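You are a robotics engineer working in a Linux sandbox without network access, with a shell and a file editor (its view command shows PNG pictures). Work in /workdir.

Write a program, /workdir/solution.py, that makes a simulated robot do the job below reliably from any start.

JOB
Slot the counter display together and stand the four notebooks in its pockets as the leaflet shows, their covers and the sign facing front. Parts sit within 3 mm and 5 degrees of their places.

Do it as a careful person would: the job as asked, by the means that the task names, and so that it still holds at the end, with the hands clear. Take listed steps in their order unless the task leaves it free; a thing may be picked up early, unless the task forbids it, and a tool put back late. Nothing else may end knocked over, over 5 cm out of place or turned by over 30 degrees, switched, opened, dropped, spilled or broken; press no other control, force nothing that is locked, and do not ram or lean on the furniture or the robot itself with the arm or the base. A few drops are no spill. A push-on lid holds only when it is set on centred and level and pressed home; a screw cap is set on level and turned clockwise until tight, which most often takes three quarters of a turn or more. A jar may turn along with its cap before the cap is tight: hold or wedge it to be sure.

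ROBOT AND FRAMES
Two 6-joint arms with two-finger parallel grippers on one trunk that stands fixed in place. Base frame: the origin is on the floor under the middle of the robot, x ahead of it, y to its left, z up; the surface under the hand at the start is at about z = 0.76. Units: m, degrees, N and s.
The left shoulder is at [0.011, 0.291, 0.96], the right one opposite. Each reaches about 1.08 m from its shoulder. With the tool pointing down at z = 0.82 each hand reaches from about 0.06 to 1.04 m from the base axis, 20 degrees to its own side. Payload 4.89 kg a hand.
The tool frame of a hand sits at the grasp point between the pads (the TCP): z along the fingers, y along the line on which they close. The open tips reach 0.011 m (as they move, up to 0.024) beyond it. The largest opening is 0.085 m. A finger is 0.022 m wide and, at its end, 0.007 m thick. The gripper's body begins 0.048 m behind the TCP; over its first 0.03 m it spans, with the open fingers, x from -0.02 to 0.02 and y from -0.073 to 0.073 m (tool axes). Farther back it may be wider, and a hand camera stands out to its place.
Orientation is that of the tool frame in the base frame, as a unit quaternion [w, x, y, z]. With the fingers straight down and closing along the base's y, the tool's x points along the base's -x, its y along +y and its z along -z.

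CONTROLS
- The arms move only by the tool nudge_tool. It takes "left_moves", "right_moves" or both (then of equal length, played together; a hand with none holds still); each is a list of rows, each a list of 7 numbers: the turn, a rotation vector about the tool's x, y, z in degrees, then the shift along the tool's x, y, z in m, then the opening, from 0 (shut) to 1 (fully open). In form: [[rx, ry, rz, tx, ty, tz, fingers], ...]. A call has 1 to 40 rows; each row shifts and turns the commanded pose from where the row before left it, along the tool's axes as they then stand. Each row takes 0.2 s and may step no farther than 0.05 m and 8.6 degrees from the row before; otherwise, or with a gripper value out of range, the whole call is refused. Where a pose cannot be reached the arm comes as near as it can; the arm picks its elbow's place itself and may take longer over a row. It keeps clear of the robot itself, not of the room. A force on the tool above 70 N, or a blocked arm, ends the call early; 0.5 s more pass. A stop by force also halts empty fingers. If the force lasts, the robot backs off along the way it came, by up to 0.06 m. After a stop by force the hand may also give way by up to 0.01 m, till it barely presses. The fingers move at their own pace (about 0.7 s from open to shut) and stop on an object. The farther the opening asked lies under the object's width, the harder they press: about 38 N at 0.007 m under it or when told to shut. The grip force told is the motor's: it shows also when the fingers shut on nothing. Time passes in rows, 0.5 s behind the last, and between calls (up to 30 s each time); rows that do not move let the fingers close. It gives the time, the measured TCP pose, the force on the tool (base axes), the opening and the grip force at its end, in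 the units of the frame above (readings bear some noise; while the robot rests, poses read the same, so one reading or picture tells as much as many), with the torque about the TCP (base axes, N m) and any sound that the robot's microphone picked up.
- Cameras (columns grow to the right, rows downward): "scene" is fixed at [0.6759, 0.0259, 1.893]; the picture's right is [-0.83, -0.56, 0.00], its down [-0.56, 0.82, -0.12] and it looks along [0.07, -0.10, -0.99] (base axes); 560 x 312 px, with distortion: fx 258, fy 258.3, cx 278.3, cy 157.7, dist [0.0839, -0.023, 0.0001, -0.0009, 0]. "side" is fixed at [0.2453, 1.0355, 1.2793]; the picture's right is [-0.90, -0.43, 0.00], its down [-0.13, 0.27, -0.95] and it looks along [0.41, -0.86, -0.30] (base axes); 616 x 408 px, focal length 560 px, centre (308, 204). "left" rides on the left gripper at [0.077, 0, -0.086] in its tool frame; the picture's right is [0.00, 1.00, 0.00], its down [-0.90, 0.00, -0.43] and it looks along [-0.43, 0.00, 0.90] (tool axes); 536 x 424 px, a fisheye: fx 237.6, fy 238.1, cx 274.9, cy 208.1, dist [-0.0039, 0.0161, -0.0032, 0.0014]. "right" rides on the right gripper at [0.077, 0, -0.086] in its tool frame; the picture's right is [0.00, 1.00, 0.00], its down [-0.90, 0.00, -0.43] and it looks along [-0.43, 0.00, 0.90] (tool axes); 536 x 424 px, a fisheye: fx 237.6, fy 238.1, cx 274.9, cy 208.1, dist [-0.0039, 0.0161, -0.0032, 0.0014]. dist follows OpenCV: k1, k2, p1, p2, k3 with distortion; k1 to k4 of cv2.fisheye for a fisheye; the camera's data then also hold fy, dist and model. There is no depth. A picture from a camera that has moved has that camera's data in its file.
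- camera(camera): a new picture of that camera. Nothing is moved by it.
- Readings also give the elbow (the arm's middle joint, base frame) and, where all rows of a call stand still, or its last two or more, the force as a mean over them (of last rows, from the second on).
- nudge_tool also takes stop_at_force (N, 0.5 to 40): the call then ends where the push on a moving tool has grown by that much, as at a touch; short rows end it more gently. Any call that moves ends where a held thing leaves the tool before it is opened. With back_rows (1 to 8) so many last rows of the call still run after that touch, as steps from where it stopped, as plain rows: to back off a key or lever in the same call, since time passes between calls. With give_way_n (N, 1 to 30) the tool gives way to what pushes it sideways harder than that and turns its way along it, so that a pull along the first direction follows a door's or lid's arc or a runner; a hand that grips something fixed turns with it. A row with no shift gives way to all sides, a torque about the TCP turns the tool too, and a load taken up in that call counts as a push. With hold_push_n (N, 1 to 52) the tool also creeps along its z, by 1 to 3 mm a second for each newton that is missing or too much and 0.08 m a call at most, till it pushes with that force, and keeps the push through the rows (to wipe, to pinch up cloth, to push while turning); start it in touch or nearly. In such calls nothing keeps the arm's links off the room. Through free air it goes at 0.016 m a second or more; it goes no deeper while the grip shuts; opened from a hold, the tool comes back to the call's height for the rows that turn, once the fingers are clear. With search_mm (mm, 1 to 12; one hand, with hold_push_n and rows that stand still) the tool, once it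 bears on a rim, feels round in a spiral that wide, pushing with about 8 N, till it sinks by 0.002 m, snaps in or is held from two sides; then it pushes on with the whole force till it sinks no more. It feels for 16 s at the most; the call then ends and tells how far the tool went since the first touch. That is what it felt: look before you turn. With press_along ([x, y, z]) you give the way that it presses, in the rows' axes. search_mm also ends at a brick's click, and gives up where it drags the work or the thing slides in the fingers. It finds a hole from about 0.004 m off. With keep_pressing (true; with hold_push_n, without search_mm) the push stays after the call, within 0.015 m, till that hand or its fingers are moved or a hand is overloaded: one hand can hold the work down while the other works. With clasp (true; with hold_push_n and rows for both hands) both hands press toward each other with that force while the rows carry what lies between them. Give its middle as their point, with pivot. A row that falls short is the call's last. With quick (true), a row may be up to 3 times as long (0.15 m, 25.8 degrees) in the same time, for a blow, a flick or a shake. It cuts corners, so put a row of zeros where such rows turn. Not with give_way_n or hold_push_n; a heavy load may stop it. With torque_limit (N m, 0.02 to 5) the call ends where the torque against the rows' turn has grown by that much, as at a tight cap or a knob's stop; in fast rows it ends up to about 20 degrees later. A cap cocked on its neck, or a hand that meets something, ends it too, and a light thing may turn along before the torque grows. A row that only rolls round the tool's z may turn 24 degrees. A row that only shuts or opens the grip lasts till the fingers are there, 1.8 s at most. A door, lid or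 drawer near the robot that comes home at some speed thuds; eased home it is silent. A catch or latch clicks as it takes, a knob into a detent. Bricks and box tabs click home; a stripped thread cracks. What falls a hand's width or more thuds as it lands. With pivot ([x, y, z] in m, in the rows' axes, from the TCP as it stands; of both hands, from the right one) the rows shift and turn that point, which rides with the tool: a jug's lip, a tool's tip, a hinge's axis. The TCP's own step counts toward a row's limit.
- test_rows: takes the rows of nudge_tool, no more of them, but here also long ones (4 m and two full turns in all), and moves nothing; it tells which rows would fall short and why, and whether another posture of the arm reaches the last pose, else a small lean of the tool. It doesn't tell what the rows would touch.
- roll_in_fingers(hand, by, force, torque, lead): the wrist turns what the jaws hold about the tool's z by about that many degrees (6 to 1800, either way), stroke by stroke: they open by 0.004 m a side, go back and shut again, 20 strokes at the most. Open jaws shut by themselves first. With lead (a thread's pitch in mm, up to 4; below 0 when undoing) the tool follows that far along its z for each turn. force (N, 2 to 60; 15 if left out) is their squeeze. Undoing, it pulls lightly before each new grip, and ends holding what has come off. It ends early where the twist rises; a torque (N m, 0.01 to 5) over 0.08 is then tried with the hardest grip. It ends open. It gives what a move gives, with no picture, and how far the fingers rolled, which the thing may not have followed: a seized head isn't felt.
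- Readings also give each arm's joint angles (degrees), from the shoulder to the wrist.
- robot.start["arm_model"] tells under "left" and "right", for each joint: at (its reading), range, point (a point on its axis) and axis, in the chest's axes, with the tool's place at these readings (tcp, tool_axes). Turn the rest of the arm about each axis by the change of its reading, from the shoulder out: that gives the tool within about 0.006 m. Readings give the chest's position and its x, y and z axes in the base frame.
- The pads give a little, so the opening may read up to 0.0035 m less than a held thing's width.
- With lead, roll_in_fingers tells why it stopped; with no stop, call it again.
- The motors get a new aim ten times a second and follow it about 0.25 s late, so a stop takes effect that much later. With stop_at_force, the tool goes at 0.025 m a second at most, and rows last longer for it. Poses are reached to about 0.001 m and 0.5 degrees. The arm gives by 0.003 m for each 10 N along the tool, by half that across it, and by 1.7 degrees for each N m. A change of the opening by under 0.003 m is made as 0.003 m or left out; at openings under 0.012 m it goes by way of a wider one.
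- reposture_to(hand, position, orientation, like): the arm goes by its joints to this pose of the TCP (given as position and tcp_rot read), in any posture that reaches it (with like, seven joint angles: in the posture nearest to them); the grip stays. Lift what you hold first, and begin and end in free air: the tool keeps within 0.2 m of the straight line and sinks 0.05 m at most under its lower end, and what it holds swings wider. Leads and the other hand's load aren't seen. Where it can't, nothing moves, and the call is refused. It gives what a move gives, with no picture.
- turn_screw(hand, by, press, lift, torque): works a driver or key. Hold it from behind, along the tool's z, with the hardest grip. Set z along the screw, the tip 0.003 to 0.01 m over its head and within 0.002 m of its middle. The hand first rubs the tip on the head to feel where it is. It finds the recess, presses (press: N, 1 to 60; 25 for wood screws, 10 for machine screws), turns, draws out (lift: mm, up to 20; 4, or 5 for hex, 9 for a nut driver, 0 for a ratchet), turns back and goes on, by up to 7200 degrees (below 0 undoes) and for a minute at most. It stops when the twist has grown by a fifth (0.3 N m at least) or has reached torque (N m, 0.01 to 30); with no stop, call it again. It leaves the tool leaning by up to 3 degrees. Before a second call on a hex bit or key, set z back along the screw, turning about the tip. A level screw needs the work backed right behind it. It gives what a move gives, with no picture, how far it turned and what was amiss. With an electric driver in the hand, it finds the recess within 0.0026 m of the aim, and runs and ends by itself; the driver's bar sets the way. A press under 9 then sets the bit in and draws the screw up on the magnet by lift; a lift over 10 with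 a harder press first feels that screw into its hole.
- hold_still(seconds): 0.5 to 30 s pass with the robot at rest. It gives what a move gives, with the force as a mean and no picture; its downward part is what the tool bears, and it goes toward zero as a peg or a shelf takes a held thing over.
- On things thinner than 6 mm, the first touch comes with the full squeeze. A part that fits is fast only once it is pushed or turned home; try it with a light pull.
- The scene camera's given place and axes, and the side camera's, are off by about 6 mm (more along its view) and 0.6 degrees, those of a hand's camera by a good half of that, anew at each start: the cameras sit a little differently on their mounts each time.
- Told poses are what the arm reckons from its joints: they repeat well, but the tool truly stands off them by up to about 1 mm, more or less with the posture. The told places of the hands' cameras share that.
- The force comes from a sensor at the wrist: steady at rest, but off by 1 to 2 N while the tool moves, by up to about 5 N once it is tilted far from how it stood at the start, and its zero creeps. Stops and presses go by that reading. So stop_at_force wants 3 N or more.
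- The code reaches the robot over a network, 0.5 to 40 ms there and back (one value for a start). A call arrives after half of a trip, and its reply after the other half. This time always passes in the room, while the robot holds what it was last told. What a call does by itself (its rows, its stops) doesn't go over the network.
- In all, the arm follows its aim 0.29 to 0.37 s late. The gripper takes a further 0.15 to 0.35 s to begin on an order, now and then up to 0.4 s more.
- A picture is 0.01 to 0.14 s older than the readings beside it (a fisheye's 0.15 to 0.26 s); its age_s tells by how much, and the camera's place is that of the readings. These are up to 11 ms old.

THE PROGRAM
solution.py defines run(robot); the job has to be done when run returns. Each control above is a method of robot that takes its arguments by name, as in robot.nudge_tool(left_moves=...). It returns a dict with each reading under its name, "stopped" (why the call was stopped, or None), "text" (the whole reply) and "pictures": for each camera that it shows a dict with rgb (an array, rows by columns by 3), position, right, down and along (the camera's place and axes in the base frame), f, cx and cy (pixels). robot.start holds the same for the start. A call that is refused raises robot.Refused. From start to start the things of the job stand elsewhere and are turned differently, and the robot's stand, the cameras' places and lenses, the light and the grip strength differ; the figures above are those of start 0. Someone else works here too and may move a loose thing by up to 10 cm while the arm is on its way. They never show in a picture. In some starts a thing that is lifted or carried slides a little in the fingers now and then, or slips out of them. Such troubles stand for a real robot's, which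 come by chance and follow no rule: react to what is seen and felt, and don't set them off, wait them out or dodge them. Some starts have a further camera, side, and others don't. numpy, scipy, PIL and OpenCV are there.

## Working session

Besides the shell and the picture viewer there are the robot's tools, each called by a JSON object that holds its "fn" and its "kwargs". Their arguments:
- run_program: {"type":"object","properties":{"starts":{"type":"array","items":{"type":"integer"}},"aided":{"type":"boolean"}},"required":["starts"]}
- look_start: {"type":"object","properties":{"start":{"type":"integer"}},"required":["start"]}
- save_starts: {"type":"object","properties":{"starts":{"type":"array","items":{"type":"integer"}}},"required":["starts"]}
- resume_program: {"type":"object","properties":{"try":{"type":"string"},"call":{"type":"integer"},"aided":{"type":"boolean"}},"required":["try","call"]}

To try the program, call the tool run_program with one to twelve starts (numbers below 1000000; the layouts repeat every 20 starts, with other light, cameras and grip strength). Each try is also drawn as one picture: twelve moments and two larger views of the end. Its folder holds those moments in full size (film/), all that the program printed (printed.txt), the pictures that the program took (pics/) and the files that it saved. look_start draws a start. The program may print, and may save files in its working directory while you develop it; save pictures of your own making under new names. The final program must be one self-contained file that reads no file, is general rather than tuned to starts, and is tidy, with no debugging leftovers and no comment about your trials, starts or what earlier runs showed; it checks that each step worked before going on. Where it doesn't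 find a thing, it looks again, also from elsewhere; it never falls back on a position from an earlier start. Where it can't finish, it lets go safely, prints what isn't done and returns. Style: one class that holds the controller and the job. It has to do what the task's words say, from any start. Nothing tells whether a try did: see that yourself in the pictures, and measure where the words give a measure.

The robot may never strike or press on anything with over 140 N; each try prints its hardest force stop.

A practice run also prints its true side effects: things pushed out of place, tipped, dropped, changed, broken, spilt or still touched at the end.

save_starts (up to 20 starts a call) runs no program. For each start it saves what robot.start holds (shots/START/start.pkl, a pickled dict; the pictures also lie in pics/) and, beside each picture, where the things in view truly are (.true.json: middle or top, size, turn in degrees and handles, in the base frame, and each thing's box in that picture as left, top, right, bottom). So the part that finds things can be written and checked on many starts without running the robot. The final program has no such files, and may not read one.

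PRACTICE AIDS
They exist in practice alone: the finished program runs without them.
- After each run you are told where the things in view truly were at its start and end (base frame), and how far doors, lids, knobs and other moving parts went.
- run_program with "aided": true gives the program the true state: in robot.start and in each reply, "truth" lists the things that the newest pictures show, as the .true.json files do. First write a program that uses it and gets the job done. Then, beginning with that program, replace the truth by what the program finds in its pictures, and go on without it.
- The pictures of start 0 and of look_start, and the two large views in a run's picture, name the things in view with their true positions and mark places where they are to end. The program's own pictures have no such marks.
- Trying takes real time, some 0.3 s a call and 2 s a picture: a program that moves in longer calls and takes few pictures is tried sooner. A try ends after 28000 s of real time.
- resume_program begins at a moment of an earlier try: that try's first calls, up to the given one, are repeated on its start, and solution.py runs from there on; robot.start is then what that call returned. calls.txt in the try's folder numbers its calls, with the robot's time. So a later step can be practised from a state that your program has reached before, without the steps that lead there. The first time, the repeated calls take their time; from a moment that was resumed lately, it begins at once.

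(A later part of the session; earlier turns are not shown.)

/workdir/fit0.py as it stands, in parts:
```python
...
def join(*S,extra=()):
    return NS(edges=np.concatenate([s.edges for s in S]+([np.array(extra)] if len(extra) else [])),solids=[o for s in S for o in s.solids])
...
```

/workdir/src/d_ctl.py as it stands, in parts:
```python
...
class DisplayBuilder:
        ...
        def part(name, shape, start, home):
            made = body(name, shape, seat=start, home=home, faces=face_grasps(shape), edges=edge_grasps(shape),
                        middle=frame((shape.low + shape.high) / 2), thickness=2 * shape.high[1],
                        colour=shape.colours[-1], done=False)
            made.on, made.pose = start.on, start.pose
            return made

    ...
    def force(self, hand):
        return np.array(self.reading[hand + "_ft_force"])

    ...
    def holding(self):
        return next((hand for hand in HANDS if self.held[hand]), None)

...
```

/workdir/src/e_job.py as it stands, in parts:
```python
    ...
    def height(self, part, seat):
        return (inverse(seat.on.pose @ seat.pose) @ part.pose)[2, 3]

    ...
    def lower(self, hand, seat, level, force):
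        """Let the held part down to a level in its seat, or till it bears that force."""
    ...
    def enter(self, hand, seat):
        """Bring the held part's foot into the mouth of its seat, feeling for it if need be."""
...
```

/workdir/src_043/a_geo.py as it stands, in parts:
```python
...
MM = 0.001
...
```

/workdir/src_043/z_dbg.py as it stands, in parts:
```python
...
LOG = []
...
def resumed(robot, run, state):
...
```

```bash
cd /workdir && sed -n 1,330p src/d_ctl.py
```

```text
# ---------------------------------------------------------------- the controller and the job

CAMERA_AIM = unit(np.array([-0.3, 0.0, 0.95]))
LEAST_ROOM = 8.4 * MM
FAIR_MATCH = 0.45
GOOD_MATCH = 0.55
DETOUR_COST = 0.6
HAND_OVER_COST = 5
ATTEMPTS = 6
SAG = 0.025
LIFT = 0.11
TIPPED = 78
HEAVIEST_PART = 2.8
IN_PLANE = np.array([1, 0, 1, 0, 1, 0])
AIM_GAINS = np.repeat((0.6, 0.3), 3)
PARKED = {hand: shift(0.45, 0.36 * SIDE[hand], 1.12) @ DOWN for hand in HANDS}
NoWay = LookupError


class DisplayBuilder:
    """Drives both arms and builds the display. A step that fails raises RuntimeError."""

    def __init__(self, robot):
        self.robot = robot
        self.reading = robot.start
        self.troubles = (RuntimeError, NoWay, robot.Refused)
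        chest = frame(robot.start["chest position"], np.array(robot.start["chest axes"]).T)
        self.arms = {hand: arm_geometry(robot.start["arm_model"][hand], chest) for hand in HANDS}
        self.aim = {hand: self.tool(hand) for hand in HANDS}
        self.opening = {hand: FULL_GAP for hand in HANDS}
        self.held = {hand: None for hand in HANDS}
        self.mounts = {hand: Record(pose=np.eye(4), on=None) for hand in HANDS}
        self.cameras = {hand: inverse(self.tool(hand)) @ camera_pose(robot.start["pictures"][hand])
                        for hand in HANDS}
        self.poor_views = []
        self.chance = np.random.default_rng(0)
        self.table = TABLE
        self.bodies = []
        self.build_kit()

    def build_kit(self):
        """The base, the racks, and the parts with their seats in the racks and in the display.

        A seat has the part's pose in it, the height at which the part enters it, the play that
        the part has there, and whether its mouth has to be felt for. A snug seat also has the
        part's corners to press on: one for any hand, or one for the left and one for the right."""
        def body(name, shape, **more):
            return Record(name=name, shape=shape, on=None, pose=np.eye(4), support=0.0, **more)

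        def seat(on, pose, mouth, play, narrow=False, corners=()):
            return Record(on=on, pose=pose, mouth=mouth * MM, hover=(mouth + 20) * MM + SAG, play=play,
                          narrow=narrow,
                          corners=[Record(place=shift(x * MM, 0, z * MM), outward=way) for x, z, way in corners])

        def rack(name, heading, half_width, half_length, height, rows, half_gap):
            made = body(name, rack_shape(half_width, half_length, height, rows, half_gap), heading=heading)
            made.seats = [seat(made, shift(0, y * MM, RACK_FLOOR * MM), height - RACK_FLOOR,
                               spread((1.5, 0.3, 0.2), (1.2, 0.1, 0.2)), narrow=True) for y in rows]
            return made

        def part(name, shape, start, home):
            made = body(name, shape, seat=start, home=home, faces=face_grasps(shape), edges=edge_grasps(shape),
                        middle=frame((shape.low + shape.high) / 2), thickness=2 * shape.high[1],
                        colour=shape.colours[-1], done=False)
            made.on, made.pose = start.on, start.pose
            return made

        self.base = base = body("base", base_shape(), heading=0)
        self.leaflet = body("leaflet", leaflet_shape(), heading=0)
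        self.racks = [rack("panel rack", -90, 85, 99, 30, (-75, -25, 25, 75), 2.5),
                      rack("notebook rack", -90, 50, 99, 43, (-75, -25, 25, 75), 4),
                      rack("cheek rack", 0, 33, 64, 26, (-40, 0, 40), 2.5)]
        panel_seats, notebook_seats, cheek_seats = (made.seats for made in self.racks)
        cheek, across, close = cheek_shape(), turn("z", -90), spread(0.3, (0.7, 0.2, 0.2))
        cheeks = [part(name + " cheek", cheek, start,
                       seat(base, shift(0, y * MM, (BASE_TOP - TAB) * MM), TAB, close, narrow=True,
                            corners=[(14.4, 96, -1)]))
                  for name, start, y in zip(("left", "middle", "right"), cheek_seats[::-1], CHEEK_PLACES)]
        panels = [part(name, panel_shape(name), start,
                       seat(base, shift(CHEEK_SLOTS[name][0] * MM, 0, BASE_TOP * MM) @ across, mouth, close,
                            corners=[(112 * way, PANEL_HEIGHTS[name], way) for way in (-1, 1)]))
                  for name, start, mouth in zip(PANEL_HEIGHTS, panel_seats, (47, 59, 71, 80))]
        notebooks = {colour: part(colour + " notebook", notebook_shape(colour), start,
                                  seat(base, frame(np.array(POCKETS[colour]) * MM) @ across, mouth,
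                                       spread((1.5, 1.5, 0.3), (2, 0.3, 1))))
                     for colour, start, mouth in zip(("green", "purple", "red", "orange"), notebook_seats,
                                                     (80, 75, 80, 75))}
        self.panels, self.notebooks = panels[:3], [notebooks[colour] for colour in POCKETS]
        self.parts = cheeks + self.panels + self.notebooks + panels[3:]

    # ------------------------------------------------------------ readings

    def tool(self, hand):
        axes = Rotation.from_quat(np.roll(self.reading[hand + "_tcp_rot"], -1)).as_matrix()
        return frame(self.reading[hand + "_position"], axes)

    def joints(self, hand):
        return np.array(self.reading[hand + "_joint angles"])[self.arms[hand].used] * DEG

    def gap(self, hand):
        return float(np.clip(self.reading[hand + "_finger_gap"], 0, FULL_GAP))

    def force(self, hand):
        return np.array(self.reading[hand + "_ft_force"])

    def besides(self, part):
        return [body for body in self.bodies if body is not part]

    def holding(self):
        return next((hand for hand in HANDS if self.held[hand]), None)

    def robot_balls(self, hand, tool=None, gap=None):
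        """Balls of an arm and its hand, as they stand or with the tool at another pose."""
        arm = self.arms[hand]
        joints = self.joints(hand)[None] if tool is None else solve_joints(arm, tool[None])[0]
        tool = self.tool(hand) if tool is None else tool
        balls = gripper_balls(round(self.gap(hand), 3) if gap is None else gap)
        return np.concatenate([placed(tool, balls), forward(arm, joints)[1][0]])

    def in_the_way(self, hand, tool, gap):
        """The balls of the robot that may hide things from a hand's camera."""
        own = gripper_balls(round(gap, 3))
        own = placed(tool, own[own[:, 0] < 0.05])
        return np.concatenate([own + (0, 0, 0, MM), self.robot_balls(OTHER[hand]) + (0, 0, 0, 2 * MM)])

    def look(self, hand):
        picture = self.robot.camera(camera=hand)["pictures"][hand]
        return make_view(picture, self.mounts[hand], self.in_the_way(hand, self.tool(hand), self.gap(hand)))

    def imagine(self, hand, tool):
        """The view, without a picture, that an open hand would have from a pose."""
        return Record(lens=self.robot.start["pictures"][hand], told=tool @ self.cameras[hand],
                      mount=self.mounts[hand], slack=np.eye(4), balls=self.in_the_way(hand, tool, FULL_GAP))

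    # ------------------------------------------------------------ motion

    def rows(self, hand, poses):
        """Rows that take a hand through poses."""
        steps = [to_step(inverse(first) @ last) for first, last in zip([self.aim[hand]] + poses, poses)]
        opening = min(1.0, self.opening[hand] / FULL_GAP)
        return [[float(value) for value in (*step[3:] / DEG, *step[:3], opening)] for step in steps]

    def follow(self, hand, goal, at_rest):
        """Keep track of the robot's commanded pose, from which rows count, and of the held part."""
        stopped, tool = self.reading["stopped"], self.tool(hand)
        if stopped and "row's line" in stopped:
            way = unit(goal[:3, 3] - self.aim[hand][:3, 3])
            goal = frame(goal[:3, 3] + way * (way @ (tool - goal)[:3, 3]), goal[:3, :3])
        elif stopped:
            goal = tool
        elif at_rest:
            error = to_step(inverse(goal) @ tool)
            goal = goal @ to_pose(error * np.where(np.abs(error) > spread(2, 0.8), 1, AIM_GAINS))
        self.aim[hand] = goal
        if self.held[hand]:
            self.held[hand].part.pose = tool @ self.held[hand].pose

    def send(self, paths, **options):
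        """Move each hand through its poses, one row each; give the reason if the robot stopped early."""
        count = max(map(len, paths.values()))
        for first in range(0, count, 40):
            pieces = {hand: poses[first:first + 40] for hand, poses in paths.items()}
            moves = {hand + "_moves": self.rows(hand, poses) for hand, poses in pieces.items()}
            self.reading = self.robot.nudge_tool(**moves, **options)
            for hand, poses in pieces.items():
                self.follow(hand, poses[-1], first + 40 >= count)
            if self.reading["stopped"]:
                break
        return self.reading["stopped"]

    def lines(self, goals, step=0.02, rest=2, **options):
        """Move each hand straight to its goal."""
        distance, angle = np.max([apart(self.aim[hand], goal) for hand, goal in goals.items()], 0)
        count = int(np.ceil(max(distance / step, angle / 5, 1e-6)))
        shares = np.minimum(1, np.arange(1, count + rest + 1) / count)
        return self.send({hand: [between(self.aim[hand], goal, share) for share in shares]
                          for hand, goal in goals.items()}, **options)

    def line(self, hand, goal, step=0.02, rest=2, **options):
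        return self.lines({hand: goal}, step, rest, **options)

    def set_fingers(self, hand, opening):
        if abs(opening - self.opening[hand]) > MM:
            self.opening[hand] = opening
            self.send({hand: [self.aim[hand]] * 3})

    def clearances(self, hand, joints, gap, other, ignore=None):
        """For each set of joint angles, the distances from an arm to each body, the table, and the
        other arm's balls. A load counts too, with room to sag, unless it is the body to ignore."""
        tools, links = forward(self.arms[hand], joints)
        balls, hold = [placed(tools, gripper_balls(gap)), links], self.held[hand]
        if hold and hold.part is not ignore:
            load, ignore = placed(tools @ hold.pose, plate_balls(hold.part.shape, 2 * MM)), hold.part
            balls += [load, load[:, ::2] - (0, 0, SAG, 0)]
        balls = np.concatenate(balls, 1)
        return np.stack([body_clearance(balls, body) for body in self.besides(ignore)]
                        + [(balls[..., 2] - balls[..., 3]).min(1) - self.table, ball_clearance(balls, other) / 2], 1)

    def route(self, hand, goal, gap):
        """Joint angles of the corners of a free way from where the hand is to the goal.

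        The way keeps a margin from everything, which may shrink toward an end that is tight."""
        arm, other = self.arms[hand], self.robot_balls(OTHER[hand])
        poses = np.array([self.aim[hand], goal])
        ends = solve_joints(arm, poses)[0]
        at_ends = self.clearances(hand, ends, gap, other)
        at_ends -= 0.2 * np.abs(at_ends) + MM

        def free(joints):
            away = cdist(forward(arm, joints)[0][:, :3, 3], poses[:, :3, 3])
            needed = np.minimum(0.02, (at_ends + 0.08 * away[..., None]).min(1))
            return np.all(self.clearances(hand, joints, gap, other) >= needed, 1)

        def free_between(first, last):
            line = np.linspace(first, last, 2 + int(np.linalg.norm((first - last) * LEVERS) / 0.008))
            return free(line[len(line) // 8::4]).all() and free(line).all()

        def samples(count=60, chance=self.chance):
            for size in (0.5, 0.8, 1, 0.3) * 4:
                share = np.clip(chance.uniform(-0.5, 1.5, (count, 1)), 0, 1)
                tools = forward(arm, ends[0] + share * (ends[1] - ends[0]))[0]
                ways = chance.normal((-0.04, 0, 0.1), (0.1, 0.14, 0.07), (count, 3))
                tools[:, :3, 3] += size * ways * (chance.random((count, 3)) < (0.5, 0.5, 0.9))
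                turns = size * chance.normal(0, 0.3, (count, 3)) * (chance.random((count, 1)) < 0.3)
                joints, ease = solve_joints(arm, tools @ to_pose(np.c_[0 * turns, turns]))
                yield from joints[(ease > 8) & free(joints)]

        way = list(ends) if free_between(*ends) else find_way(*ends, samples(), free_between)
        if way is None:
            raise NoWay(f"the {hand} hand finds no free way")
        return way

    def travel(self, hand, goal, opening=None, **options):
        """Move round obstacles to a pose, slowing at the corners.

        The fingers open on the way, but they close only at its end."""
        opening = self.opening[hand] if opening is None else opening
        pace = 0.025 if self.held[hand] else 0.036
        for _ in range(3):
            distance, angle = apart(self.aim[hand], goal)
            if distance < 0.5 * MM and angle < 0.2:
                break
            corners = self.route(hand, goal, round(max(self.gap(hand), opening), 3))
            poses = []
            for first, last in zip(corners, corners[1:]):
                fine = forward(self.arms[hand], np.linspace(first, last, 9))[0]
                distance, angle = np.max(list(map(apart, fine[:-1], fine[1:])), 0) * 8
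                count = int(max(distance / pace, angle / 6)) + 4
                speeds = np.minimum(3, np.minimum(np.arange(count) + 0.5, count - 0.5 - np.arange(count)))
                shares = np.cumsum(speeds)[:, None] / speeds.sum()
                poses += list(forward(self.arms[hand], first + shares * (last - first))[0])
            self.opening[hand] = max(opening, self.opening[hand])
            stopped = self.send({hand: poses + [goal] * 3}, **options)
            self.check_hold(hand)
            if stopped:
                raise RuntimeError(f"the {hand} hand was stopped on its way: {stopped}")
        if apart(self.aim[hand], goal)[0] > 5 * MM:
            raise NoWay(f"the {hand} hand does not reach its goal")
        self.set_fingers(hand, opening)

    def park(self, hand):
        """Take a hand aside; if it is boxed in, the other one makes room first."""
        try:
            self.travel(hand, PARKED[hand])
        except NoWay:
            self.travel(OTHER[hand], PARKED[OTHER[hand]])
            self.travel(hand, PARKED[hand])

    def bears_on(self, hand, width):
        """Whether the shut fingers stand as far apart as a thing of that width keeps them."""
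        return abs(self.gap(hand) - width) < (2.5 if width < 0.01 else 4.5) * MM

    def check_hold(self, hand):
        hold = self.held[hand]
        if hold and self.gap(hand) < hold.width and not self.bears_on(hand, hold.width):
            self.held[hand] = None
            self.bodies = self.besides(hold.part)
            raise RuntimeError(f"the {hold.part.name} left the fingers")

    # ------------------------------------------------------------ looking

    def viewpoints(self, hand, target, cost, others):
        """Free tool poses whose camera looks at the target, the cheapest first.

        cost is given the tool poses, the directions from the target to the camera, and the
        camera's distances. Places near a view that has just proved poor come late."""
        yaw, lean, side, distance = lattice(around(120, 15), np.arange(-60, 31, 10), around(45, 15),
                                            (0.19, 0.23, 0.28, 0.34)).T
        axes = Rotation.from_euler("ZYX", np.c_[yaw, lean, side], degrees=True).as_matrix()
        tools = np.tile(np.eye(4), (len(axes), 1, 1))
        tools[:, :3, :3] = axes @ DOWN[:3, :3]
        outward = -tools[:, :3, :3] @ CAMERA_AIM
        eyes = target + outward * distance[:, None]
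        tools[:, :3, 3] = eyes - tools[:, :3, :3] @ self.cameras[hand][:3, 3]
        joints, ease = solve_joints(self.arms[hand], tools)
        costs = (cost(tools, outward, distance) + np.maximum(0, 30 - ease) / 60
                 + np.maximum(0, 65 * DEG - joints[:, 3]))
        for view in self.poor_views:
            costs += np.linalg.norm(eyes - view.told[:3, 3], axis=1) < 0.08
        for index in np.argsort(costs):
            if ease[index] > 15 and self.clearances(hand, joints[index][None], FULL_GAP, others).min() > 0.025:
                yield tools[index]

    def go_to_first(self, hand, poses):
        """Go, with open fingers, to the first of the poses that the hand finds a way to."""
        for pose in islice(poses, 6):
            try:
                return self.travel(hand, pose, FULL_GAP)
            except NoWay:
                continue
        raise NoWay(f"the {hand} hand finds no place to look from")

    def look_at(self, hand, target, wish, distance):
        """Take a picture of a point, with the tool turned about as wished."""
        def cost(tools, _, distances):
            return turned(tools, wish) + 4 * np.abs(distances - distance)

        self.go_to_first(hand, self.viewpoints(hand, target, cost, self.robot_balls(OTHER[hand])))
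        return self.look(hand)

    def find(self, views, body, near=None):
        """Search the table for the base or a rack with its parts; give how well it matches."""
        members = family(body, self.bodies)
        others = [other for other in self.bodies if all(other is not member for member in members)]
        spots = lattice(np.arange(0.45, 1.11, 0.015), np.arange(-0.7, 0.71, 0.015))
        if near is not None:
            spots = spots[np.linalg.norm(spots - near[:2], axis=1) < 0.2]
        for other in others:
```

```bash
cd /workdir && cat build.py lg.sh && ls -d */ | tail -30 && cat src/z_dbg.py | head -150
```

```text
import sys,glob,pickle,os
core=''.join(open(f).read() for f in sorted(glob.glob('/workdir/src/[a-y]_*.py')))
if len(sys.argv)>1 and sys.argv[1]=='final': out=core
else:
    out=core+open('/workdir/src/z_dbg.py').read()
    if len(sys.argv)>1 and sys.argv[1]=='resume':
        run=os.path.basename(sorted(glob.glob('/workdir/runs/%s*'%sys.argv[2]))[-1])
        out+='\n\ndef run(robot):\n    J = resumed(robot, %r, %r)\n    J.prepare = lambda: None\n    guarded(J)\n'%(run,'state_%03d.pkl'%int(sys.argv[3]))
        print(run)
    elif len(sys.argv)>1: out+='\n\n'+open(sys.argv[1]).read()
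compile(out,'solution.py','exec'); open('/workdir/solution.py','w').write(out); print(len(out.splitlines()),'lines')
#!/bin/bash
# lg.sh RUN FROM TO [pattern]: log lines between two calls
awk -v a=$2 -v b=$3 '{n=substr($0,2,4)+0} n>=a && n<=b' /workdir/runs/$1/log.txt | grep -E "${4:-.}" | sed -E 's/ +/ /g; s/\[ /[/g; s/ \]/]/g' | cut -c1-${W:-230}
pics/
runs/
shots/
src/
src_013/
src_015/
src_017/
src_020/
src_026/
src_028/
src_031/
src_036/
src_043/
start0/
v/


# ================================================================ DEBUG APPENDIX (not in the final program)
import os, pickle, sys, time, traceback
np.set_printoptions(precision=2, suppress=True, linewidth=200)
LOG = []


def all_bodies(J):
    return [J.base] + J.racks + J.parts + [J.leaflet]


def all_seats(J):
    return [s for r in J.racks for s in r.seats] + [p.home for p in J.parts]


def dump_state(J):
    B, S = all_bodies(J), all_seats(J)
    idx = lambda L, x: next((i for i, y in enumerate(L) if y is x), None)
    return dict(bodies=[dict(pose=b.pose.copy(), on=idx(B, b.on), seat=idx(S, getattr(b, 'seat', None)), done=getattr(b, 'done', None), flat=getattr(b, 'play', None) is FLAT_PLAY) for b in B],
                used=[idx(B, b) for b in J.bodies], table=J.table, aim=dict(J.aim), opening=dict(J.opening),
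                held={h: v and dict(vars(v), part=idx(B, v.part)) for h, v in J.held.items()},
                mounts={h: m.pose.copy() for h, m in J.mounts.items()},
                reading={k: v for k, v in J.reading.items() if k not in ('pictures', 'truth')})


def load_state(J, d):
    B, S = all_bodies(J), all_seats(J)
    for b, e in zip(B, d['bodies']):
        b.pose, b.on = e['pose'].copy(), None if e['on'] is None else B[e['on']]
        if e['done'] is not None:
            b.seat, b.done = None if e['seat'] is None else S[e['seat']], e['done']
            b.play = FLAT_PLAY if e.get('flat') else FREE_PLAY
    J.bodies = [B[i] for i in d['used']]
    J.table, J.aim, J.opening, J.reading = d['table'], dict(d['aim']), dict(d['opening']), d['reading']
    J.held = {h: v and Record(**dict(v, part=B[v['part']])) for h, v in d['held'].items()}
    for h in HANDS:
        J.mounts[h].pose = d['mounts'][h].copy()


def yaw_of(pose):
    return np.degrees(np.arctan2(pose[1, 0], pose[0, 0]))


def mmdeg(pose):
    s = to_step(pose)
    return '%s %s' % (s[:3] / MM, s[3:] / DEG)


class Spy:
    def __init__(self, robot):
        self.robot, self.start, self.Refused, self.n, self.truth, self.t = robot, robot.start, robot.Refused, 0, None, 0
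        self.known = {}

    def __getattr__(self, name):
        def call(**k):
            r = getattr(self.robot, name)(**k)
            self.n += 1
            self.t = r.get('time', self.t)
            if r.get('truth'):
                self.truth = r['truth']
                for t in self.truth:
                    if 'holder' in t['name'] or 'base' in t['name']:
                        old = self.known.get(t['name'], t)
                        if np.linalg.norm(np.subtract(t['centre'], old['centre'])) > 0.0035 or abs(t['yaw'] - old['yaw']) > 1.5:
                            LOG.append('[%3d %4.0fs] ### MOVED %s %s %s -> %s %s' % (self.n, self.t, t['name'], old['centre'], old['yaw'], t['centre'], t['yaw']))
                    self.known[t['name']] = t
            return r
        return call


class Debug(DisplayBuilder):
    depth, npic, ncase = 0, 0, 0

    def log(self, *a):
        line = '[%3d %4.0fs] ' % (self.robot.n, self.robot.t) + ' '.join(map(str, a))
        LOG.append(line)
        if '!!!!' in line or 'LOST' in line or 'Traceback' in line:
            print(line[:330], flush=True)

    def case(self, kind, state, **more):
        if hasattr(self, "run_dir"):
            return
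        self.ncase += 1
        pickle.dump(dict(kind=kind, before=state, after=dump_state(self), **more), open('case_%03d_%s.pkl' % (self.ncase, kind), 'wb'))

    def look(self, hand):
        view = super().look(hand)
        self.npic += 1
        view.index = self.npic
        lens = dict(view.lens, rgb=cv2.imencode('.png', view.lens['rgb'])[1])
        pickle.dump(dict(lens=lens, hand=hand, balls=view.balls, truth=self.robot.truth), open('view_%03d.pkl' % self.npic, 'wb'))
        return view

    def send(self, paths, **options):
        r = super().send(paths, **options)
        for hand, poses in paths.items():
            e = inverse(poses[-1]) @ self.tool(hand)
            d, a = apart(poses[-1], self.tool(hand))
            lines = [l for l in self.reading['text'].split('\n') if l.split(':')[0] not in self.reading and l.strip()]
            if getattr(self, 'tipping', None) and len(paths) == 2:
                self.log('  arc', hand, self.force(hand), (r or '')[:50], self.tool(hand)[:3, 3] / MM, self.where(self.tipping))
            elif (r and not (options.get('stop_at_force') and 'changed by' in r and (self.held[hand] or not self.opening[hand]))) or (not r and (d > 2.5 * MM or a > 0.8)) or lines:
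                self.log('  send', hand, len(poses), {k: v for k, v in options.items() if k != 'press_along'}, 'err', mmdeg(e), 'F', self.force(hand), 'gap %.1f' % (self.gap(hand) / MM), (r or '')[:110], [l[:200] for l in lines if not r or r not in l])
        return r

    def versus(self, body):
        if not self.robot.truth:
            return ''
        key = body.name.replace('rack', 'holder').split()
        c = carry(body.pose, (body.shape.low + body.shape.high) / 2)
        T = [t for t in self.robot.truth if key[-1] in t['name'] and (key[0] in t['name'] or key[-1] == 'cheek') and ('holder' in t['name']) == ('holder' in key)]
        if not T:
            return ''
        t = min(T, key=lambda t: np.linalg.norm(c - t['centre']))
        return 'vs truth %s yaw %.1f tilt %s' % ((c - t['centre']) / MM, (yaw_of(body.pose) - t['yaw'] + 45) % 90 - 45, t.get('tilt'))

    def find(self, views, body, near=None):
        s = dump_state(self)
        r = super().find(views, body, near)
        self.case('find', s, views=[v.index for v in views], body=body.name, near=near)
        self.log('find', body.name, 'score %.2f' % r, body.pose[:3, 3] / MM, '%.1f' % yaw_of(body.pose), self.versus(body), 'case', self.ncase)
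        return r

    def locate(self, views, body):
        s, p = dump_state(self), body.pose
        r = super().locate(views, body)
        self.case('locate', s, views=[v.index for v in views], body=body.name)
        m = family(body, self.bodies)
        self.log('locate', body.name, r, 'agree', agreement(views, m, self.bodies, np.eye(4)[None])[:, 0], 'sup', np.array([b.support for b in m]), 'moved', mmdeg(inverse(p) @ body.pose), self.versus(body), 'case', self.ncase)
        return r

    def calibrate(self, hand):
        s, n = dump_state(self), self.npic
        try:
            return super().calibrate(hand)
        finally:
            self.case('calibrate', s, views=list(range(n + 1, self.npic + 1)), hand=hand)
            self.log('calibrate', hand, mmdeg(self.mounts[hand].pose), 'base', self.base.pose[:3, 3] / MM, 'sup %.2f' % self.base.support, self.versus(self.base), 'case', self.ncase)

    def measure_hold(self, hand, seat):
        s, n, hold = dump_state(self), self.npic, self.held[hand]
        p, b = hold.pose, seat.on.pose
        try:
            super().measure_hold(hand, seat)
        finally:
            self.case('hold', s, views=list(range(n + 1, self.npic + 1)), hand=hand, seat=[i for i, x in enumerate(all_seats(self)) if x is seat][0])
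            part = hold.part
            self.log('hold', part.name, 'vs seat', mmdeg(inverse(seat.on.pose @ seat.pose) @ part.pose), '| in hand', mmdeg(inverse(p) @ hold.pose), '| holder', mmdeg(inverse(b) @ seat.on.pose), 'sup %.2f %.2f' % (part.support, seat.on.support), 'case', self.ncase)
```

```bash
cd /workdir && cat src/a_geo.py | sed -n 100,291p
```

```text
    return np.arange(-count, count + 1) * step


def middles(low, high, step):
    count = max(1, int(round((high - low) / step)))
    return low + (np.arange(count) + 0.5) * (high - low) / count


DOWN = frame(axes=np.diag([-1.0, 1.0, -1.0]))
STILL = np.eye(4)[None]


# ---------------------------------------------------------------- shapes

CELL = 0.25 * MM
RIM = 12
SKIN = 5 * MM


def solid(outline, y0, y1):
    """An outline in x and z (counter-clockwise) extruded along y, with its distance field."""
    low, high = outline.min(0), outline.max(0)
    field = None
    if len(outline) > 4:
        size = np.ceil((high - low) / CELL).astype(int) + 2 * RIM + 1
        mask = np.zeros(size[::-1], np.uint8)
        cv2.fillPoly(mask, [np.round((outline - low) / CELL).astype(np.int32) + RIM], 1)
        outside = cv2.distanceTransform(1 - mask, cv2.DIST_L2, 5)
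        field = (outside - np.maximum(cv2.distanceTransform(mask, cv2.DIST_L2, 5) - 1, 0)) * CELL
    return Record(low=np.array([low[0], y0, low[1]]), high=np.array([high[0], y1, high[1]]),
                  field=field)


def outline_distance(block, x, z):
    rows, columns = block.field.shape
    column = np.clip((x - block.low[0]) / CELL + RIM + 0.5, 0, columns - 1).astype(int)
    row = np.clip((z - block.low[2]) / CELL + RIM + 0.5, 0, rows - 1).astype(int)
    return block.field[row, column]


def solid_distance(block, points):
    beyond = np.maximum(block.low - points, points - block.high)
    flat = np.maximum(beyond[..., 0], beyond[..., 2])
    if block.field is not None:
        flat = np.maximum(flat, outline_distance(block, points[..., 0], points[..., 2]))
    corner = np.hypot(np.maximum(beyond[..., 0], 0), np.maximum(beyond[..., 2], 0))
    flat = np.where(flat > 0, np.maximum(flat, corner), flat)
    across = beyond[..., 1]
    return (np.hypot(np.maximum(flat, 0), np.maximum(across, 0))
            + np.minimum(np.maximum(flat, across), 0))


def edge_samples(start, end, normal, other_normal, step=3 * MM):
    """Rows of point, direction and the two faces' normals along one edge."""
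    start, end = np.asarray(start, float), np.asarray(end, float)
    length = np.linalg.norm(end - start)
    way = (end - start) / length
    return [[start + way * along, way, normal, other_normal]
            for along in middles(0.5 * MM, length - 0.5 * MM, step)]


def prism(outline_mm, y0_mm, y1_mm, colour, rim_colour=None):
    """A shape: solids, samples along the edges, and coloured samples on the faces."""
    outline, y0, y1 = np.array(outline_mm, float) * MM, y0_mm * MM, y1_mm * MM
    block = solid(outline, y0, y1)
    block.colour = colour
    corners = np.insert(outline, 1, 0, axis=1)
    ways = unit(np.roll(corners, -1, 0) - corners)
    outward = np.stack([ways[:, 2], ways[:, 1], -ways[:, 0]], 1)
    across = np.array([0.0, 1.0, 0.0])
    edges, skin, colours = [], [], []
    for i, (a, b) in enumerate(zip(corners, np.roll(corners, -1, 0))):
        edges += edge_samples(a + y0 * across, b + y0 * across, outward[i], -across)
        edges += edge_samples(a + y1 * across, b + y1 * across, outward[i], across)
        if outward[i] @ ways[i - 1] > 0.3:
            edges += edge_samples(a + y0 * across, a + y1 * across, outward[i], outward[i - 1])
        for along, y in lattice(middles(0, np.linalg.norm(b - a), SKIN), middles(y0, y1, SKIN)):
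            skin.append([a + along * ways[i] + y * across, outward[i]])
            colours.append(rim_colour or colour)
    for x, z in lattice(middles(block.low[0], block.high[0], SKIN),
                        middles(block.low[2], block.high[2], SKIN)):
        if block.field is None or outline_distance(block, x, z) < -MM:
            skin += [[(x, y0, z), -across], [(x, y1, z), across]]
            colours += [colour, colour]
    return Record(solids=[block], low=block.low, high=block.high, edges=np.array(edges),
                  skin=np.array(skin), colours=np.array(colours), two_tone=rim_colour is not None,
                  prints=[])


def box(x, y, z, colour, rim_colour=None):
    return prism([(x[0], z[0]), (x[1], z[0]), (x[1], z[1]), (x[0], z[1])], *y, colour, rim_colour)


def patch(x, y, z):
    """Points on a printed patch of a face."""
    return lattice(middles(*x, 2), [y], middles(*z, 2)) * MM


def joined(*shapes):
    return Record(solids=[block for shape in shapes for block in shape.solids],
                  low=np.min([shape.low for shape in shapes], 0),
                  high=np.max([shape.high for shape in shapes], 0),
                  edges=np.concatenate([shape.edges for shape in shapes]),
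                  skin=np.concatenate([shape.skin for shape in shapes]),
                  colours=np.concatenate([shape.colours for shape in shapes]), two_tone=False)


# ---------------------------------------------------------------- the kit (mm)

BASE_TOP = 20
RISER_TOP = 50
TAB = 16
HALF_SLOT = 2.3
CHEEK_PLACES = (103, 0, -103)
CHEEK_SLOTS = {"low panel": (-32, 20), "medium panel": (-16, 28), "tall panel": (0, 36),
               "sign": (30, 40)}
PANEL_HEIGHTS = {"low panel": 55, "medium panel": 80, "tall panel": 105, "sign": 225}
# A little ahead of its pocket's middle a notebook has no room to stay leaning.
POCKETS = {"green": (-24.25, -51.5, BASE_TOP), "red": (-24.25, 51.5, BASE_TOP),
           "purple": (-8.25, -51.5, RISER_TOP), "orange": (-8.25, 51.5, RISER_TOP)}
RACK_FLOOR = 8


def base_shape():
    shape = joined(box((-60, 60), (-125, 125), (0, BASE_TOP), "blue"),
                   box((-11.8, -4.2), (14.5, 88.5), (BASE_TOP, RISER_TOP), "wood"),
                   box((-11.8, -4.2), (-88.5, -14.5), (BASE_TOP, RISER_TOP), "wood"))
    slots = []
    for y in CHEEK_PLACES:
        corners = MM * np.array([(-25.3, y - HALF_SLOT, BASE_TOP), (25.3, y - HALF_SLOT, BASE_TOP),
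                                 (25.3, y + HALF_SLOT, BASE_TOP), (-25.3, y + HALF_SLOT, BASE_TOP)])
        for a, b in zip(corners, np.roll(corners, -1, 0)):
            slots += edge_samples(a, b, UP, UP)
    shape.edges = np.concatenate([shape.edges[shape.edges[:, 0, 2] > 5 * MM], slots])
    return shape


def cheek_shape():
    def top(x):
        return min(96, 50 + 0.762 * (x + 46))

    outline = [(-46, TAB), (-25, TAB), (-25, 4), (-22.5, 0), (22.5, 0), (25, 4), (25, TAB),
               (46, TAB), (46, 92), (44, 96)]
    for x, depth in reversed(CHEEK_SLOTS.values()):
        back, front = x + HALF_SLOT, x - HALF_SLOT
        outline += [(back + 2, top(back)), (back, top(back) - 4), (back, TAB + depth),
                    (front, TAB + depth), (front, top(front) - 4), (front - 2, top(front))]
    return prism(outline + [(-44, 50), (-46, 46)], -2, 2, "wood")


def panel_shape(name):
    height, depth = PANEL_HEIGHTS[name], CHEEK_SLOTS[name][1]
    outline = [(-118, 4), (-116, 0)]
    for x in sorted(CHEEK_PLACES):
        left, right = x - HALF_SLOT, x + HALF_SLOT
        outline += [(left - 2, 0), (left, 4), (left, depth), (right, depth), (right, 4),
                    (right + 2, 0)]
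    outline += [(116, 0), (118, 4), (118, height - 6), (112, height), (-112, height),
                (-118, height - 6)]
    shape = prism(outline, -2, 2, "blue" if name == "sign" else "white")
    shape.prints = [patch((-90, 10), -2, (186, 210))] if name == "sign" else []
    return shape


def notebook_shape(colour):
    """A notebook; on the left its covers end within the spiral."""
    shape = box((-47, 47), (-3.5, 3.5), (0, 146), colour, "white")
    spine = [edge_samples((-41.5 * MM, 3.5 * MM * side, 0), (-41.5 * MM, 3.5 * MM * side, 0.146),
                          (0, side, 0), (0, side, 0)) for side in (-1, 1)]
    shape.edges = np.concatenate([shape.edges[shape.edges[:, 0, 0] > -38 * MM], *spine])
    shape.colours[shape.skin[:, 0, 0] < -38 * MM] = "any"
    shape.prints = [patch((2, 38), -3.5, (11, 21)), patch((-22, 28), 3.5, (113, 129)),
                    patch((-44, -38), -3.5, (8, 138)), patch((-44, -38), 3.5, (8, 138))]
    return shape


def leaflet_shape():
    """The leaning leaflet on its foot; only its face is looked for."""
    shape = prism([(0, 0), (200, 0), (156, 268), (152, 270), (0, 6)], -210, 210, "cream")
    face = np.array([-0.866, 0.0, 0.5])
    shape.edges = shape.edges[(shape.edges[:, 2:] @ face).max(1) > 0.99]
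    on_face = np.nonzero(shape.skin[:, 1] @ face > 0.99)[0][::3]
    shape.skin, shape.colours = shape.skin[on_face], shape.colours[on_face]
    return shape


def rack_shape(half_width, half_length, height, seats, half_gap):
    """A wooden floor with blocks between the seats."""
    walls = [seats[0] - 15] + [y + s * half_gap for y in seats for s in (-1, 1)] + [seats[-1] + 15]
    floor = box((-half_width, half_width), (-half_length, half_length), (0, RACK_FLOOR), "wood")
    return joined(floor, *[box((-half_width, half_width), ends, (RACK_FLOOR, height), "wood")
                           for ends in zip(walls[::2], walls[1::2])])
```

```bash
cd /workdir && W=260 ./lg.sh 043_start107 120 175; sed -n 150,304p src/z_dbg.py
```

```text
[120 299s] send right 15 {'stop_at_force': 4} err [-0.51 -0.22 3.42] [0.06 0.05 0.03] F [0.2 -1.1 0.] gap 12.0 []
[122 306s] way right right cheek z [0.21 -0. -0.98] y [0. 1. 0.] tip [13.93 -103. 99.9] room [30. 30. 30.]
[126 316s] send right 12 {'stop_at_force': 40} err [-1.43 0.55 -5.41] [-0.11 -0.55 0.08] F [-4.4 -1.1 11.2] gap 0.0 []
[126 316s] press [0. 0. -9.] [-3.47] right -3.5 d [0.27 0.55] F [-4.4 -1.1 11.2] 
[128 320s] === MOVE low panel to base left x -20 z 0 lean 0 flip 1 cost 0.37
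[133 335s] locate panel rack True agree [0.93 0.73] sup [0.77 0.9 0.75 0.79 0.76] moved [0.3 0.23 -0.43] [-0.03 0.06 0.03] vs truth [0.35 -1.16 -1.3] yaw 0.1 tilt 0 case 25
[136 343s] locate panel rack True agree [0.98 0.7] sup [0.6 0.9 0.81 0.79 0.] moved [-0.5 -0.24 0.2] [0.02 -0.02 0.04] vs truth [0.08 -0.66 -1.1] yaw 0.1 tilt 0 case 26
[139 349s] grip left x -20 z 0 lean 0 flip 1 gap 4.0 force 17.8 final True
[147 374s] hold low panel vs seat [-1.29 -1.06 91.76] [-0.08 0.03 -0.08] | in hand [0.1 0.19 0.89] [-0.11 -0.04 -0.11] | holder [1.56 -1.62 0.97] [-0.08 0.1 -0.03] sup 0.84 0.87 case 27
[150 377s] hold low panel vs seat [-0.38 -0.62 50.09] [-0. -0.16 -0.1] | in hand [-0.33 -0.27 -0.15] [-0.06 -0.22 -0.02] | holder [-0.27 0.15 0.14] [-0.03 0.14 0.] sup 0.86 0.77 case 28
[151 381s] lower 4 vs seat [-0.1 -0.18 37.99] [-0. -0.16 -0.1] dF [-0.2 -1.3 0.9]
[152 384s] lower 13 vs seat [1.14 -0.6 13.13] [0.08 -0.56 -0.02] dF [1.1 -0.5 0.6]
[157 398s] way left low panel z [-0. -0.21 -0.98] y [0.87 0.49 -0.11] tip [-37. 112.47 74.9] room [18.51 15.49 6.7]
[159 407s] way right low panel z [-0. 0.21 -0.98] y [0.87 0.49 0.1] tip [-32. -112.47 74.9] room [30. 22.37 7.07]
[165 424s] press [0. 0. -9.] [19.73 4.68] left 19.7 d [1.15 -1.02] F [0.5 -1. 2.5] right 4.7 d [-0.08 -0.49] F [0.7 -2. 1.1] stopped in row 13 (left hand): the
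[166 426s] press [0.01 3. -12.] [19.29 2.05] left 19.3 d [1.55 0.18] F [0.3 0.2 3.1] right 2.1 d [0.12 0.11] F [0.5 -2.6 3.] stopped in row 8 (left hand): the 
[167 428s] press [0.01 3. -15.] [19.33 0.43] left 19.3 d [2.15 1.28] F [0.8 0.9 2.6] right 0.4 d [0.12 0.21] F [-2. -4.9 3.1] stopped in row 9 (left hand): the 
[168 430s] press [0.01 3. -19.] [18.03 -0.65] left 18.0 d [2.85 1.78] F [-0.9 0.7 1.6] right -0.6 d [0.42 0.11] F [-0.6 -3.4 2.8] stopped in row 9 (left hand): the 
[169 432s] send left 7 {} err [-0.09 3.11 -0.24] [-0.5 -1.37 0.41] F [-0.2 -0.1 -0.5] gap 0.0 []
[170 434s] !!! FAIL RuntimeError('the low panel does not sit right')
[170 434s] === MOVE low panel to base right x -20 z 0 lean 0 flip 1 cost 0.30

    def lower(self, hand, seat, level, force):
        f, part = self.force(hand), self.held[hand].part
        super().lower(hand, seat, level, force)
        self.log('lower', force, 'vs seat', mmdeg(inverse(seat.on.pose @ seat.pose) @ part.pose), 'dF', self.force(hand) - f)

    def pressing_way(self, hand, part, corner, rise):
        w = super().pressing_way(hand, part, corner, rise)
        joints, ease = solve_joints(self.arms[hand], w)
        self.log('way', hand, part.name, 'z', w[2][:3, 2], 'y', w[2][:3, 1], 'tip', carry(inverse(self.base.pose) @ w[2], (0, 0, finger_tip(0))) / MM, 'room', self.clearances(hand, joints, 0.0, self.robot_balls(OTHER[hand]), part).min(1) / MM)
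        return w

    def draw_out(self, hand, seat):
        f = self.held[hand].unloaded
        super().draw_out(hand, seat)
        self.log('draw_out', bool(self.held[hand]), 'dF', self.force(hand) - f)

    def mend(self, part):
        self.log('!!! mend', part.name)
        super().mend(part)

    def press(self, tools, force):
        r = super().press(tools, force)
        self.log('press', force / MM, r / MM, *['%s %.1f d %s F %s' % (h, (inverse(t) @ self.tool(h))[2, 3] / t[2, 2] / MM, (self.tool(h) - t)[:2, 3] / MM, self.force(h)) for h, t in tools.items()], (self.reading['stopped'] or '')[:34])
        return r

    def seated(self, views, part):
        s = dump_state(self)
        r = super().seated(views, part)
        self.case('seated', s, views=[v.index for v in views], body=part.name)
        self.log('seated', part.name, r, mmdeg(inverse(part.seat.on.pose @ part.seat.pose) @ part.pose), 'sup %.2f' % part.support, self.versus(part), 'case', self.ncase)
        return r

    def finals(self, word):
        self.robot.camera(camera='scene')
        T = self.robot.truth or []
        T = T + [t for k, t in self.robot.known.items() if all(u['name'] != k for u in T)]
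        B = [t for t in T if t['name'] == 'display base']
        for p in self.parts if B else []:
            home = shift(*B[0]['centre'][:2], TABLE) @ turn('z', B[0]['yaw'] + 90) @ p.home.pose
            c = carry(home, (p.shape.low + p.shape.high) / 2)
            t = min(T, key=lambda t: np.linalg.norm(c - t['centre']) + (p.name.split()[-1] not in t['name']))
            self.log(word, p.name, (t['centre'] - c) / MM, 'tilt', t.get('tilt'), t['foot_top_z'])

    def settle(self):
        pickle.dump(dump_state(self), open('state_%03d.pkl' % self.robot.n, 'wb'))
        self.log('=== SETTLE')
        self.finals('before')
        super().settle()

    def get_past(self, hand, seat):
        r = super().get_past(hand, seat)
        self.log('!!! get_past', r)
        return r

    def grip(self, part, plan):
        hand = plan.hand
        try:
            super().grip(part, plan)
        except RuntimeError:
            self.log('missed gap %.1f' % (self.gap(hand) / MM))
            raise
        g = self.held[hand].grasp
        self.log('grip', hand, 'x %d z %d lean %d flip %d' % (g[0, 3] / MM, (g[2, 3] - part.shape.high[2]) / MM, round(np.degrees(np.arctan2(g[0, 2], -g[2, 2]))), g[1, 1] < 0), 'gap %.1f force %s' % (self.gap(hand) / MM, self.reading[hand + '_grasp_force']), 'final', plan.final)

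    def hunt(self, views, part, spot):
        s = dump_state(self)
        r = super().hunt(views, part, spot)
        self.case('trace', s, views=[v.index for v in views], body=part.name, spot=spot)
        pickle.dump(dump_state(self), open('state_%03d.pkl' % self.robot.n, 'wb'))
        self.log('!!! hunt', part.name, r, 'at', (part.pose @ part.middle)[:3, 3] / MM, 'normal', part.pose[:3, 1], 'up', part.pose[:3, 2], 'sup %.2f' % part.support, self.versus(part), 'case', self.ncase)
        return r

    def sight(self, views, part):
        s, p = dump_state(self), part.pose @ part.middle
        r = super().sight(views, part)
        if True:
            self.case('sight', s, views=[v.index for v in views], body=part.name)
            self.log('sight', r, part.name, mmdeg(inverse(p) @ part.pose @ part.middle), 'match %.2f sup %.2f' % (self.match(views, [part]), part.support), self.versus(part), 'case', self.ncase)
        return r

    def tip_up(self, part, plan):
        self.log('!!! tip_up', plan.hand, 'along', plan.tipping.hinge[:3, 0], 'cost %.2f' % plan.cost, 'final', plan.grip.final)
        self.tipping = part
        try:
            super().tip_up(part, plan)
        finally:
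            self.tipping = None

    def where(self, part):
        key = part.name.split()
        T = [t for t in self.robot.truth or [] if key[-1] in t['name'] and (key[0] in t['name'] or key[-1] == 'cheek') and 'holder' not in t['name']]
        t = T and min(T, key=lambda t: np.linalg.norm((part.pose @ part.middle)[:3, 3] - t['centre']))
        return t and (t['centre'], t.get('tilt'), t['yaw'], t['foot_top_z'])

    def touch_down(self, hand, tool, clear):
        super().touch_down(hand, tool, clear)
        self.log('touch_down', hand, (self.tool(hand) - tool)[:3, 3] / MM, self.force(hand))

    def take(self, part, plan):
        self.log('take', plan.hand, 'edges' if plan.kind.sink else 'faces', 'F', self.force('left'), self.force('right'))
        super().take(part, plan)

    def slide(self, part, plan):
        self.log('!!! slide', plan.hand, plan.start[:3, 3] / MM, plan.start[:3, 2], plan.step / MM, plan.press)
        super().slide(part, plan)

    def hand_over(self, giver, seat):
        pickle.dump(dump_state(self), open('state_%03d.pkl' % self.robot.n, 'wb'))
        self.log('!!! hand_over from', giver)
        super().hand_over(giver, seat)

    def move(self, part, seat):
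        pickle.dump(dump_state(self), open('state_%03d.pkl' % self.robot.n, 'wb'))
        plan = self.plan_grasp(part, seat)
        g = getattr(plan, 'grasp', np.eye(4))
        self.log('=== MOVE', part.name, 'to', seat.on.name, getattr(plan, 'hand', None), 'x %d z %d lean %d flip %d cost %.2f' % (g[0, 3] / MM, (g[2, 3] - part.shape.high[2]) / MM, round(np.degrees(np.arctan2(g[0, 2], -g[2, 2]))), g[1, 1] < 0, plan.cost))
        try:
            return super().move(part, seat)
        except Exception as e:
            self.log('!!! FAIL', repr(e))
            raise


def guarded(J):
    try:
        J.work()
    except Exception:
        J.log(traceback.format_exc())
    pickle.dump(dump_state(J), open('state_end.pkl', 'wb'))
    try:
        J.finals('final')
    except Exception:
        print(traceback.format_exc())
    J.log('END')
    sys.stdout.flush()
    open('log.txt', 'w').write('\n'.join(LOG) + '\n')


def run(robot):
    pickle.dump({k: v for k, v in robot.start.items()}, open('start.pkl', 'wb'))
    guarded(Debug(Spy(robot)))


def resumed(robot, run, state):
    start = pickle.load(open('/workdir/runs/%s/start.pkl' % run, 'rb'))
    spy = Spy(robot)
    spy.start = start
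    J = Debug(spy)
    pickle.dump(start, open('start.pkl', 'wb'))
    d = pickle.load(open('/workdir/runs/%s/%s' % (run, state), 'rb'))
    load_state(J, d.get('after', d))
    if state.startswith('state_') and state[6:9].isdigit():
        spy.n = int(state[6:9])
    return J
```

```bash
cd /workdir && sed -n 148,156p runs/043_start107/calls.txt | cut -c1-200; cat > x40.py <<'EOF'
def run(robot):
    J = resumed(robot, '043_start107', 'case_028_hold.pkl')
    hand = J.holding(); part = J.held[hand].part; seat = part.home
    def show(tag):
        r = J.robot.camera(camera='right')
        print(tag, 'h %.1f' % (J.height(part, seat) / MM), 'F', J.force(hand))
        for t in J.robot.truth:
            if 'cheek' in t['name'] and 'holder' not in t['name'] or 'low' in t['name'] or 'base' in t['name']:
                print('    ', t['name'], np.array(t['centre']) / MM, t.get('tilt'), t['yaw'], t['foot_top_z'])
    show('start')
    J.enter(hand, seat)
    show('entered')
    for level in (24, 20, 17, 14, 10):
        J.lower(hand, seat, level * MM, 13)
        show(level)
    print('\n'.join(LOG))
EOF
python3 build.py x40.py
```

```text
148 377.4 s nudge_tool
149 377.4 s camera
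150 377.5 s camera
151 380.6 s nudge_tool
152 384.0 s nudge_tool
153 385.4 s nudge_tool
154 388.7 s nudge_tool
155 393.6 s nudge_tool
156 395.7 s nudge_tool
2621 lines
```

{"fn": "resume_program", "kwargs": {"try": "043_start107", "call": 150, "aided": true}}

```text
start 107: the program ran to its end; ended at 388 s after 13 calls; force stops 0; side effects: display low is still touched; display low does not stay where it was left; picture: runs/044_start107/film.png
truly, at the start (base frame, m): plywood cheek middle [0.721, -0.057, 0.816], turned -75.0 degrees; plywood cheek middle [0.732, -0.095, 0.816], turned -75.0 degrees; plywood cheek middle [0.743, -0.134, 0.816], turned -75.0 degrees; low cross panel middle [0.531, 0.427, 0.795], turned -88.0 degrees; medium cross panel middle [0.581, 0.429, 0.808], turned -88.0 degrees; tall cross panel middle [0.631, 0.431, 0.82], turned -88.0 degrees; display sign middle [0.678, 0.432, 0.881], turned -88.0 degrees; green display notebook middle [0.591, -0.236, 0.841], turned -100.0 degrees; purple display notebook middle [0.64, -0.245, 0.841], turned -100.0 degrees; red display notebook middle [0.69, -0.253, 0.841], turned -100.0 degrees; orange display notebook middle [0.739, -0.261, 0.841], turned -100.0 degrees; notebook holder middle [0.665, -0.249, 0.781], turned -100.0 degrees; cheek holder middle [0.732, -0.095, 0.773], turned -75.0 degrees; panel holder middle [0.606, 0.43, 0.775], turned -88.0 degrees; display base middle [0.7, 0.12, 0.785], turned -90.0 degrees
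truly, at the end (base frame, m): plywood cheek middle [0.7, 0.217, 0.812], turned -90.0 degrees; plywood cheek middle [0.7, 0.12, 0.812], turned -91.0 degrees; plywood cheek middle [0.7, 0.017, 0.813], turned -90.0 degrees; low cross panel middle [0.668, 0.118, 0.82], turned -90.0 degrees; medium cross panel middle [0.581, 0.429, 0.808], turned -88.0 degrees; tall cross panel middle [0.631, 0.431, 0.82], turned -88.0 degrees; display sign middle [0.678, 0.432, 0.881], turned -88.0 degrees; green display notebook middle [0.591, -0.236, 0.841], turned -100.0 degrees; purple display notebook middle [0.64, -0.245, 0.841], turned -100.0 degrees; red display notebook middle [0.69, -0.253, 0.841], turned -100.0 degrees; orange display notebook middle [0.739, -0.261, 0.841], turned -100.0 degrees; display base middle [0.7, 0.12, 0.785], turned -90.0 degrees; cheek holder middle [0.732, -0.096, 0.773], turned -75.0 degrees; panel holder middle [0.606, 0.43, 0.775], turned -88.0 degrees; leaflet middle [0.967, 0.007, 0.893], turned -85.0 degrees; notebook holder middle [0.665, -0.249, 0.781], turned -100.0 degrees
 [700. 120. 785.] 0 -90.0 [0.76, 0.81]
entered h 38.1 F [-0.2 -1.5  0. ]
     plywood cheek [700. 222. 812.] 1 -90.0 [0.764, 0.86]
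     plywood cheek [700. 120. 812.] 0 -90.0 [0.764, 0.86]
     plywood cheek [701.  17. 813.] 1 -90.0 [0.764, 0.861]
     low cross panel [668. 120. 846.] 0 -90.0 [0.818, 0.873]
     display base [700. 120. 785.] 0 -90.0 [0.76, 0.81]
24 h 23.1 F [-0.2 -1.2  2.6]
     plywood cheek [700. 219. 812.] 6 -90.0 [0.764, 0.86]
     plywood cheek [700. 120. 812.] 0 -91.0 [0.764, 0.86]
     plywood cheek [701.  17. 813.] 1 -90.0 [0.764, 0.861]
     low cross panel [668. 120. 831.] 0 -90.0 [0.803, 0.859]
     display base [700. 120. 785.] 0 -90.0 [0.76, 0.81]
20 h 18.9 F [-0.2 -2.1  5.2]
     plywood cheek [700. 218. 812.] 6 -90.0 [0.764, 0.86]
     plywood cheek [700. 120. 812.] 0 -91.0 [0.764, 0.86]
     plywood cheek [700.  17. 813.] 0 -90.0 [0.764, 0.861]
     low cross panel [668. 119. 827.] 0 -90.0 [0.799, 0.854]
     display base [700. 120. 785.] 0 -90.0 [0.76, 0.81]
17 h 18.5 F [ 0.3 -3.3  7.9]
     plywood cheek [700. 218. 812.] 7 -90.0 [0.764, 0.86]
     plywood cheek [700. 120. 812.] 0 -91.0 [0.764, 0.86]
     plywood cheek [700.  17. 813.] 0 -90.0 [0.764, 0.861]
     low cross panel [668. 119. 826.] 0 -90.0 [0.798, 0.854]
     display base [700. 120. 785.] 0 -90.0 [0.76, 0.81]
14 h 14.9 F [-1.6 -4.5 10.7]
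     plywood cheek [700. 218. 812.] 8 -90.0 [0.764, 0.86]
     plywood cheek [700. 120. 812.] 0 -91.0 [0.764, 0.86]
     plywood cheek [700.  17. 813.] 0 -90.0 [0.764, 0.861]
     low cross panel [668. 119. 822.] 3 -90.0 [0.789, 0.855]
     display base [700. 120. 785.] 0 -90.0 [0.76, 0.81]
10 h 11.7 F [-2.  -5.  14.2]
     plywood cheek [700. 217. 812.] 8 -90.0 [0.764, 0.86]
     plywood cheek [700. 120. 812.] 0 -91.0 [0.764, 0.86]
     plywood cheek [700.  17. 813.] 0 -90.0 [0.764, 0.861]
     low cross panel [668. 118. 820.] 4 -90.0 [0.784, 0.856]
     display base [700. 120. 785.] 0 -90.0 [0.76, 0.81]
[  2  382s] lower 4 vs seat [-0.2   0.02 38.09] [-0.   -0.16 -0.1 ] dF [ 0.3 -0.9  0.5]
[  4  384s] lower 13 vs seat [ 0.07 -0.74 23.09] [-0.   -0.16 -0.1 ] dF [0.  0.3 2.6]
[  6  385s] lower 13 vs seat [ 0.11 -0.42 18.94] [-0.    0.01 -0.1 ] dF [ 0.  -0.9  2.6]
[  8  386s] lower 13 vs seat [ 0.27 -0.47 18.49] [ 0.16 -0.16 -0.1 ] dF [ 0.5 -1.2  2.7]
[ 10  387s] lower 13 vs seat [ 0.94 -0.23 14.92] [ 0.08 -0.24 -0.1 ] dF [-1.9 -1.2  2.8]
[ 12  388s] lower 13 vs seat [ 1.68  0.01 11.67] [ 0.08 -0.4  -0.02] dF [-0.4 -0.5  3.5]
```

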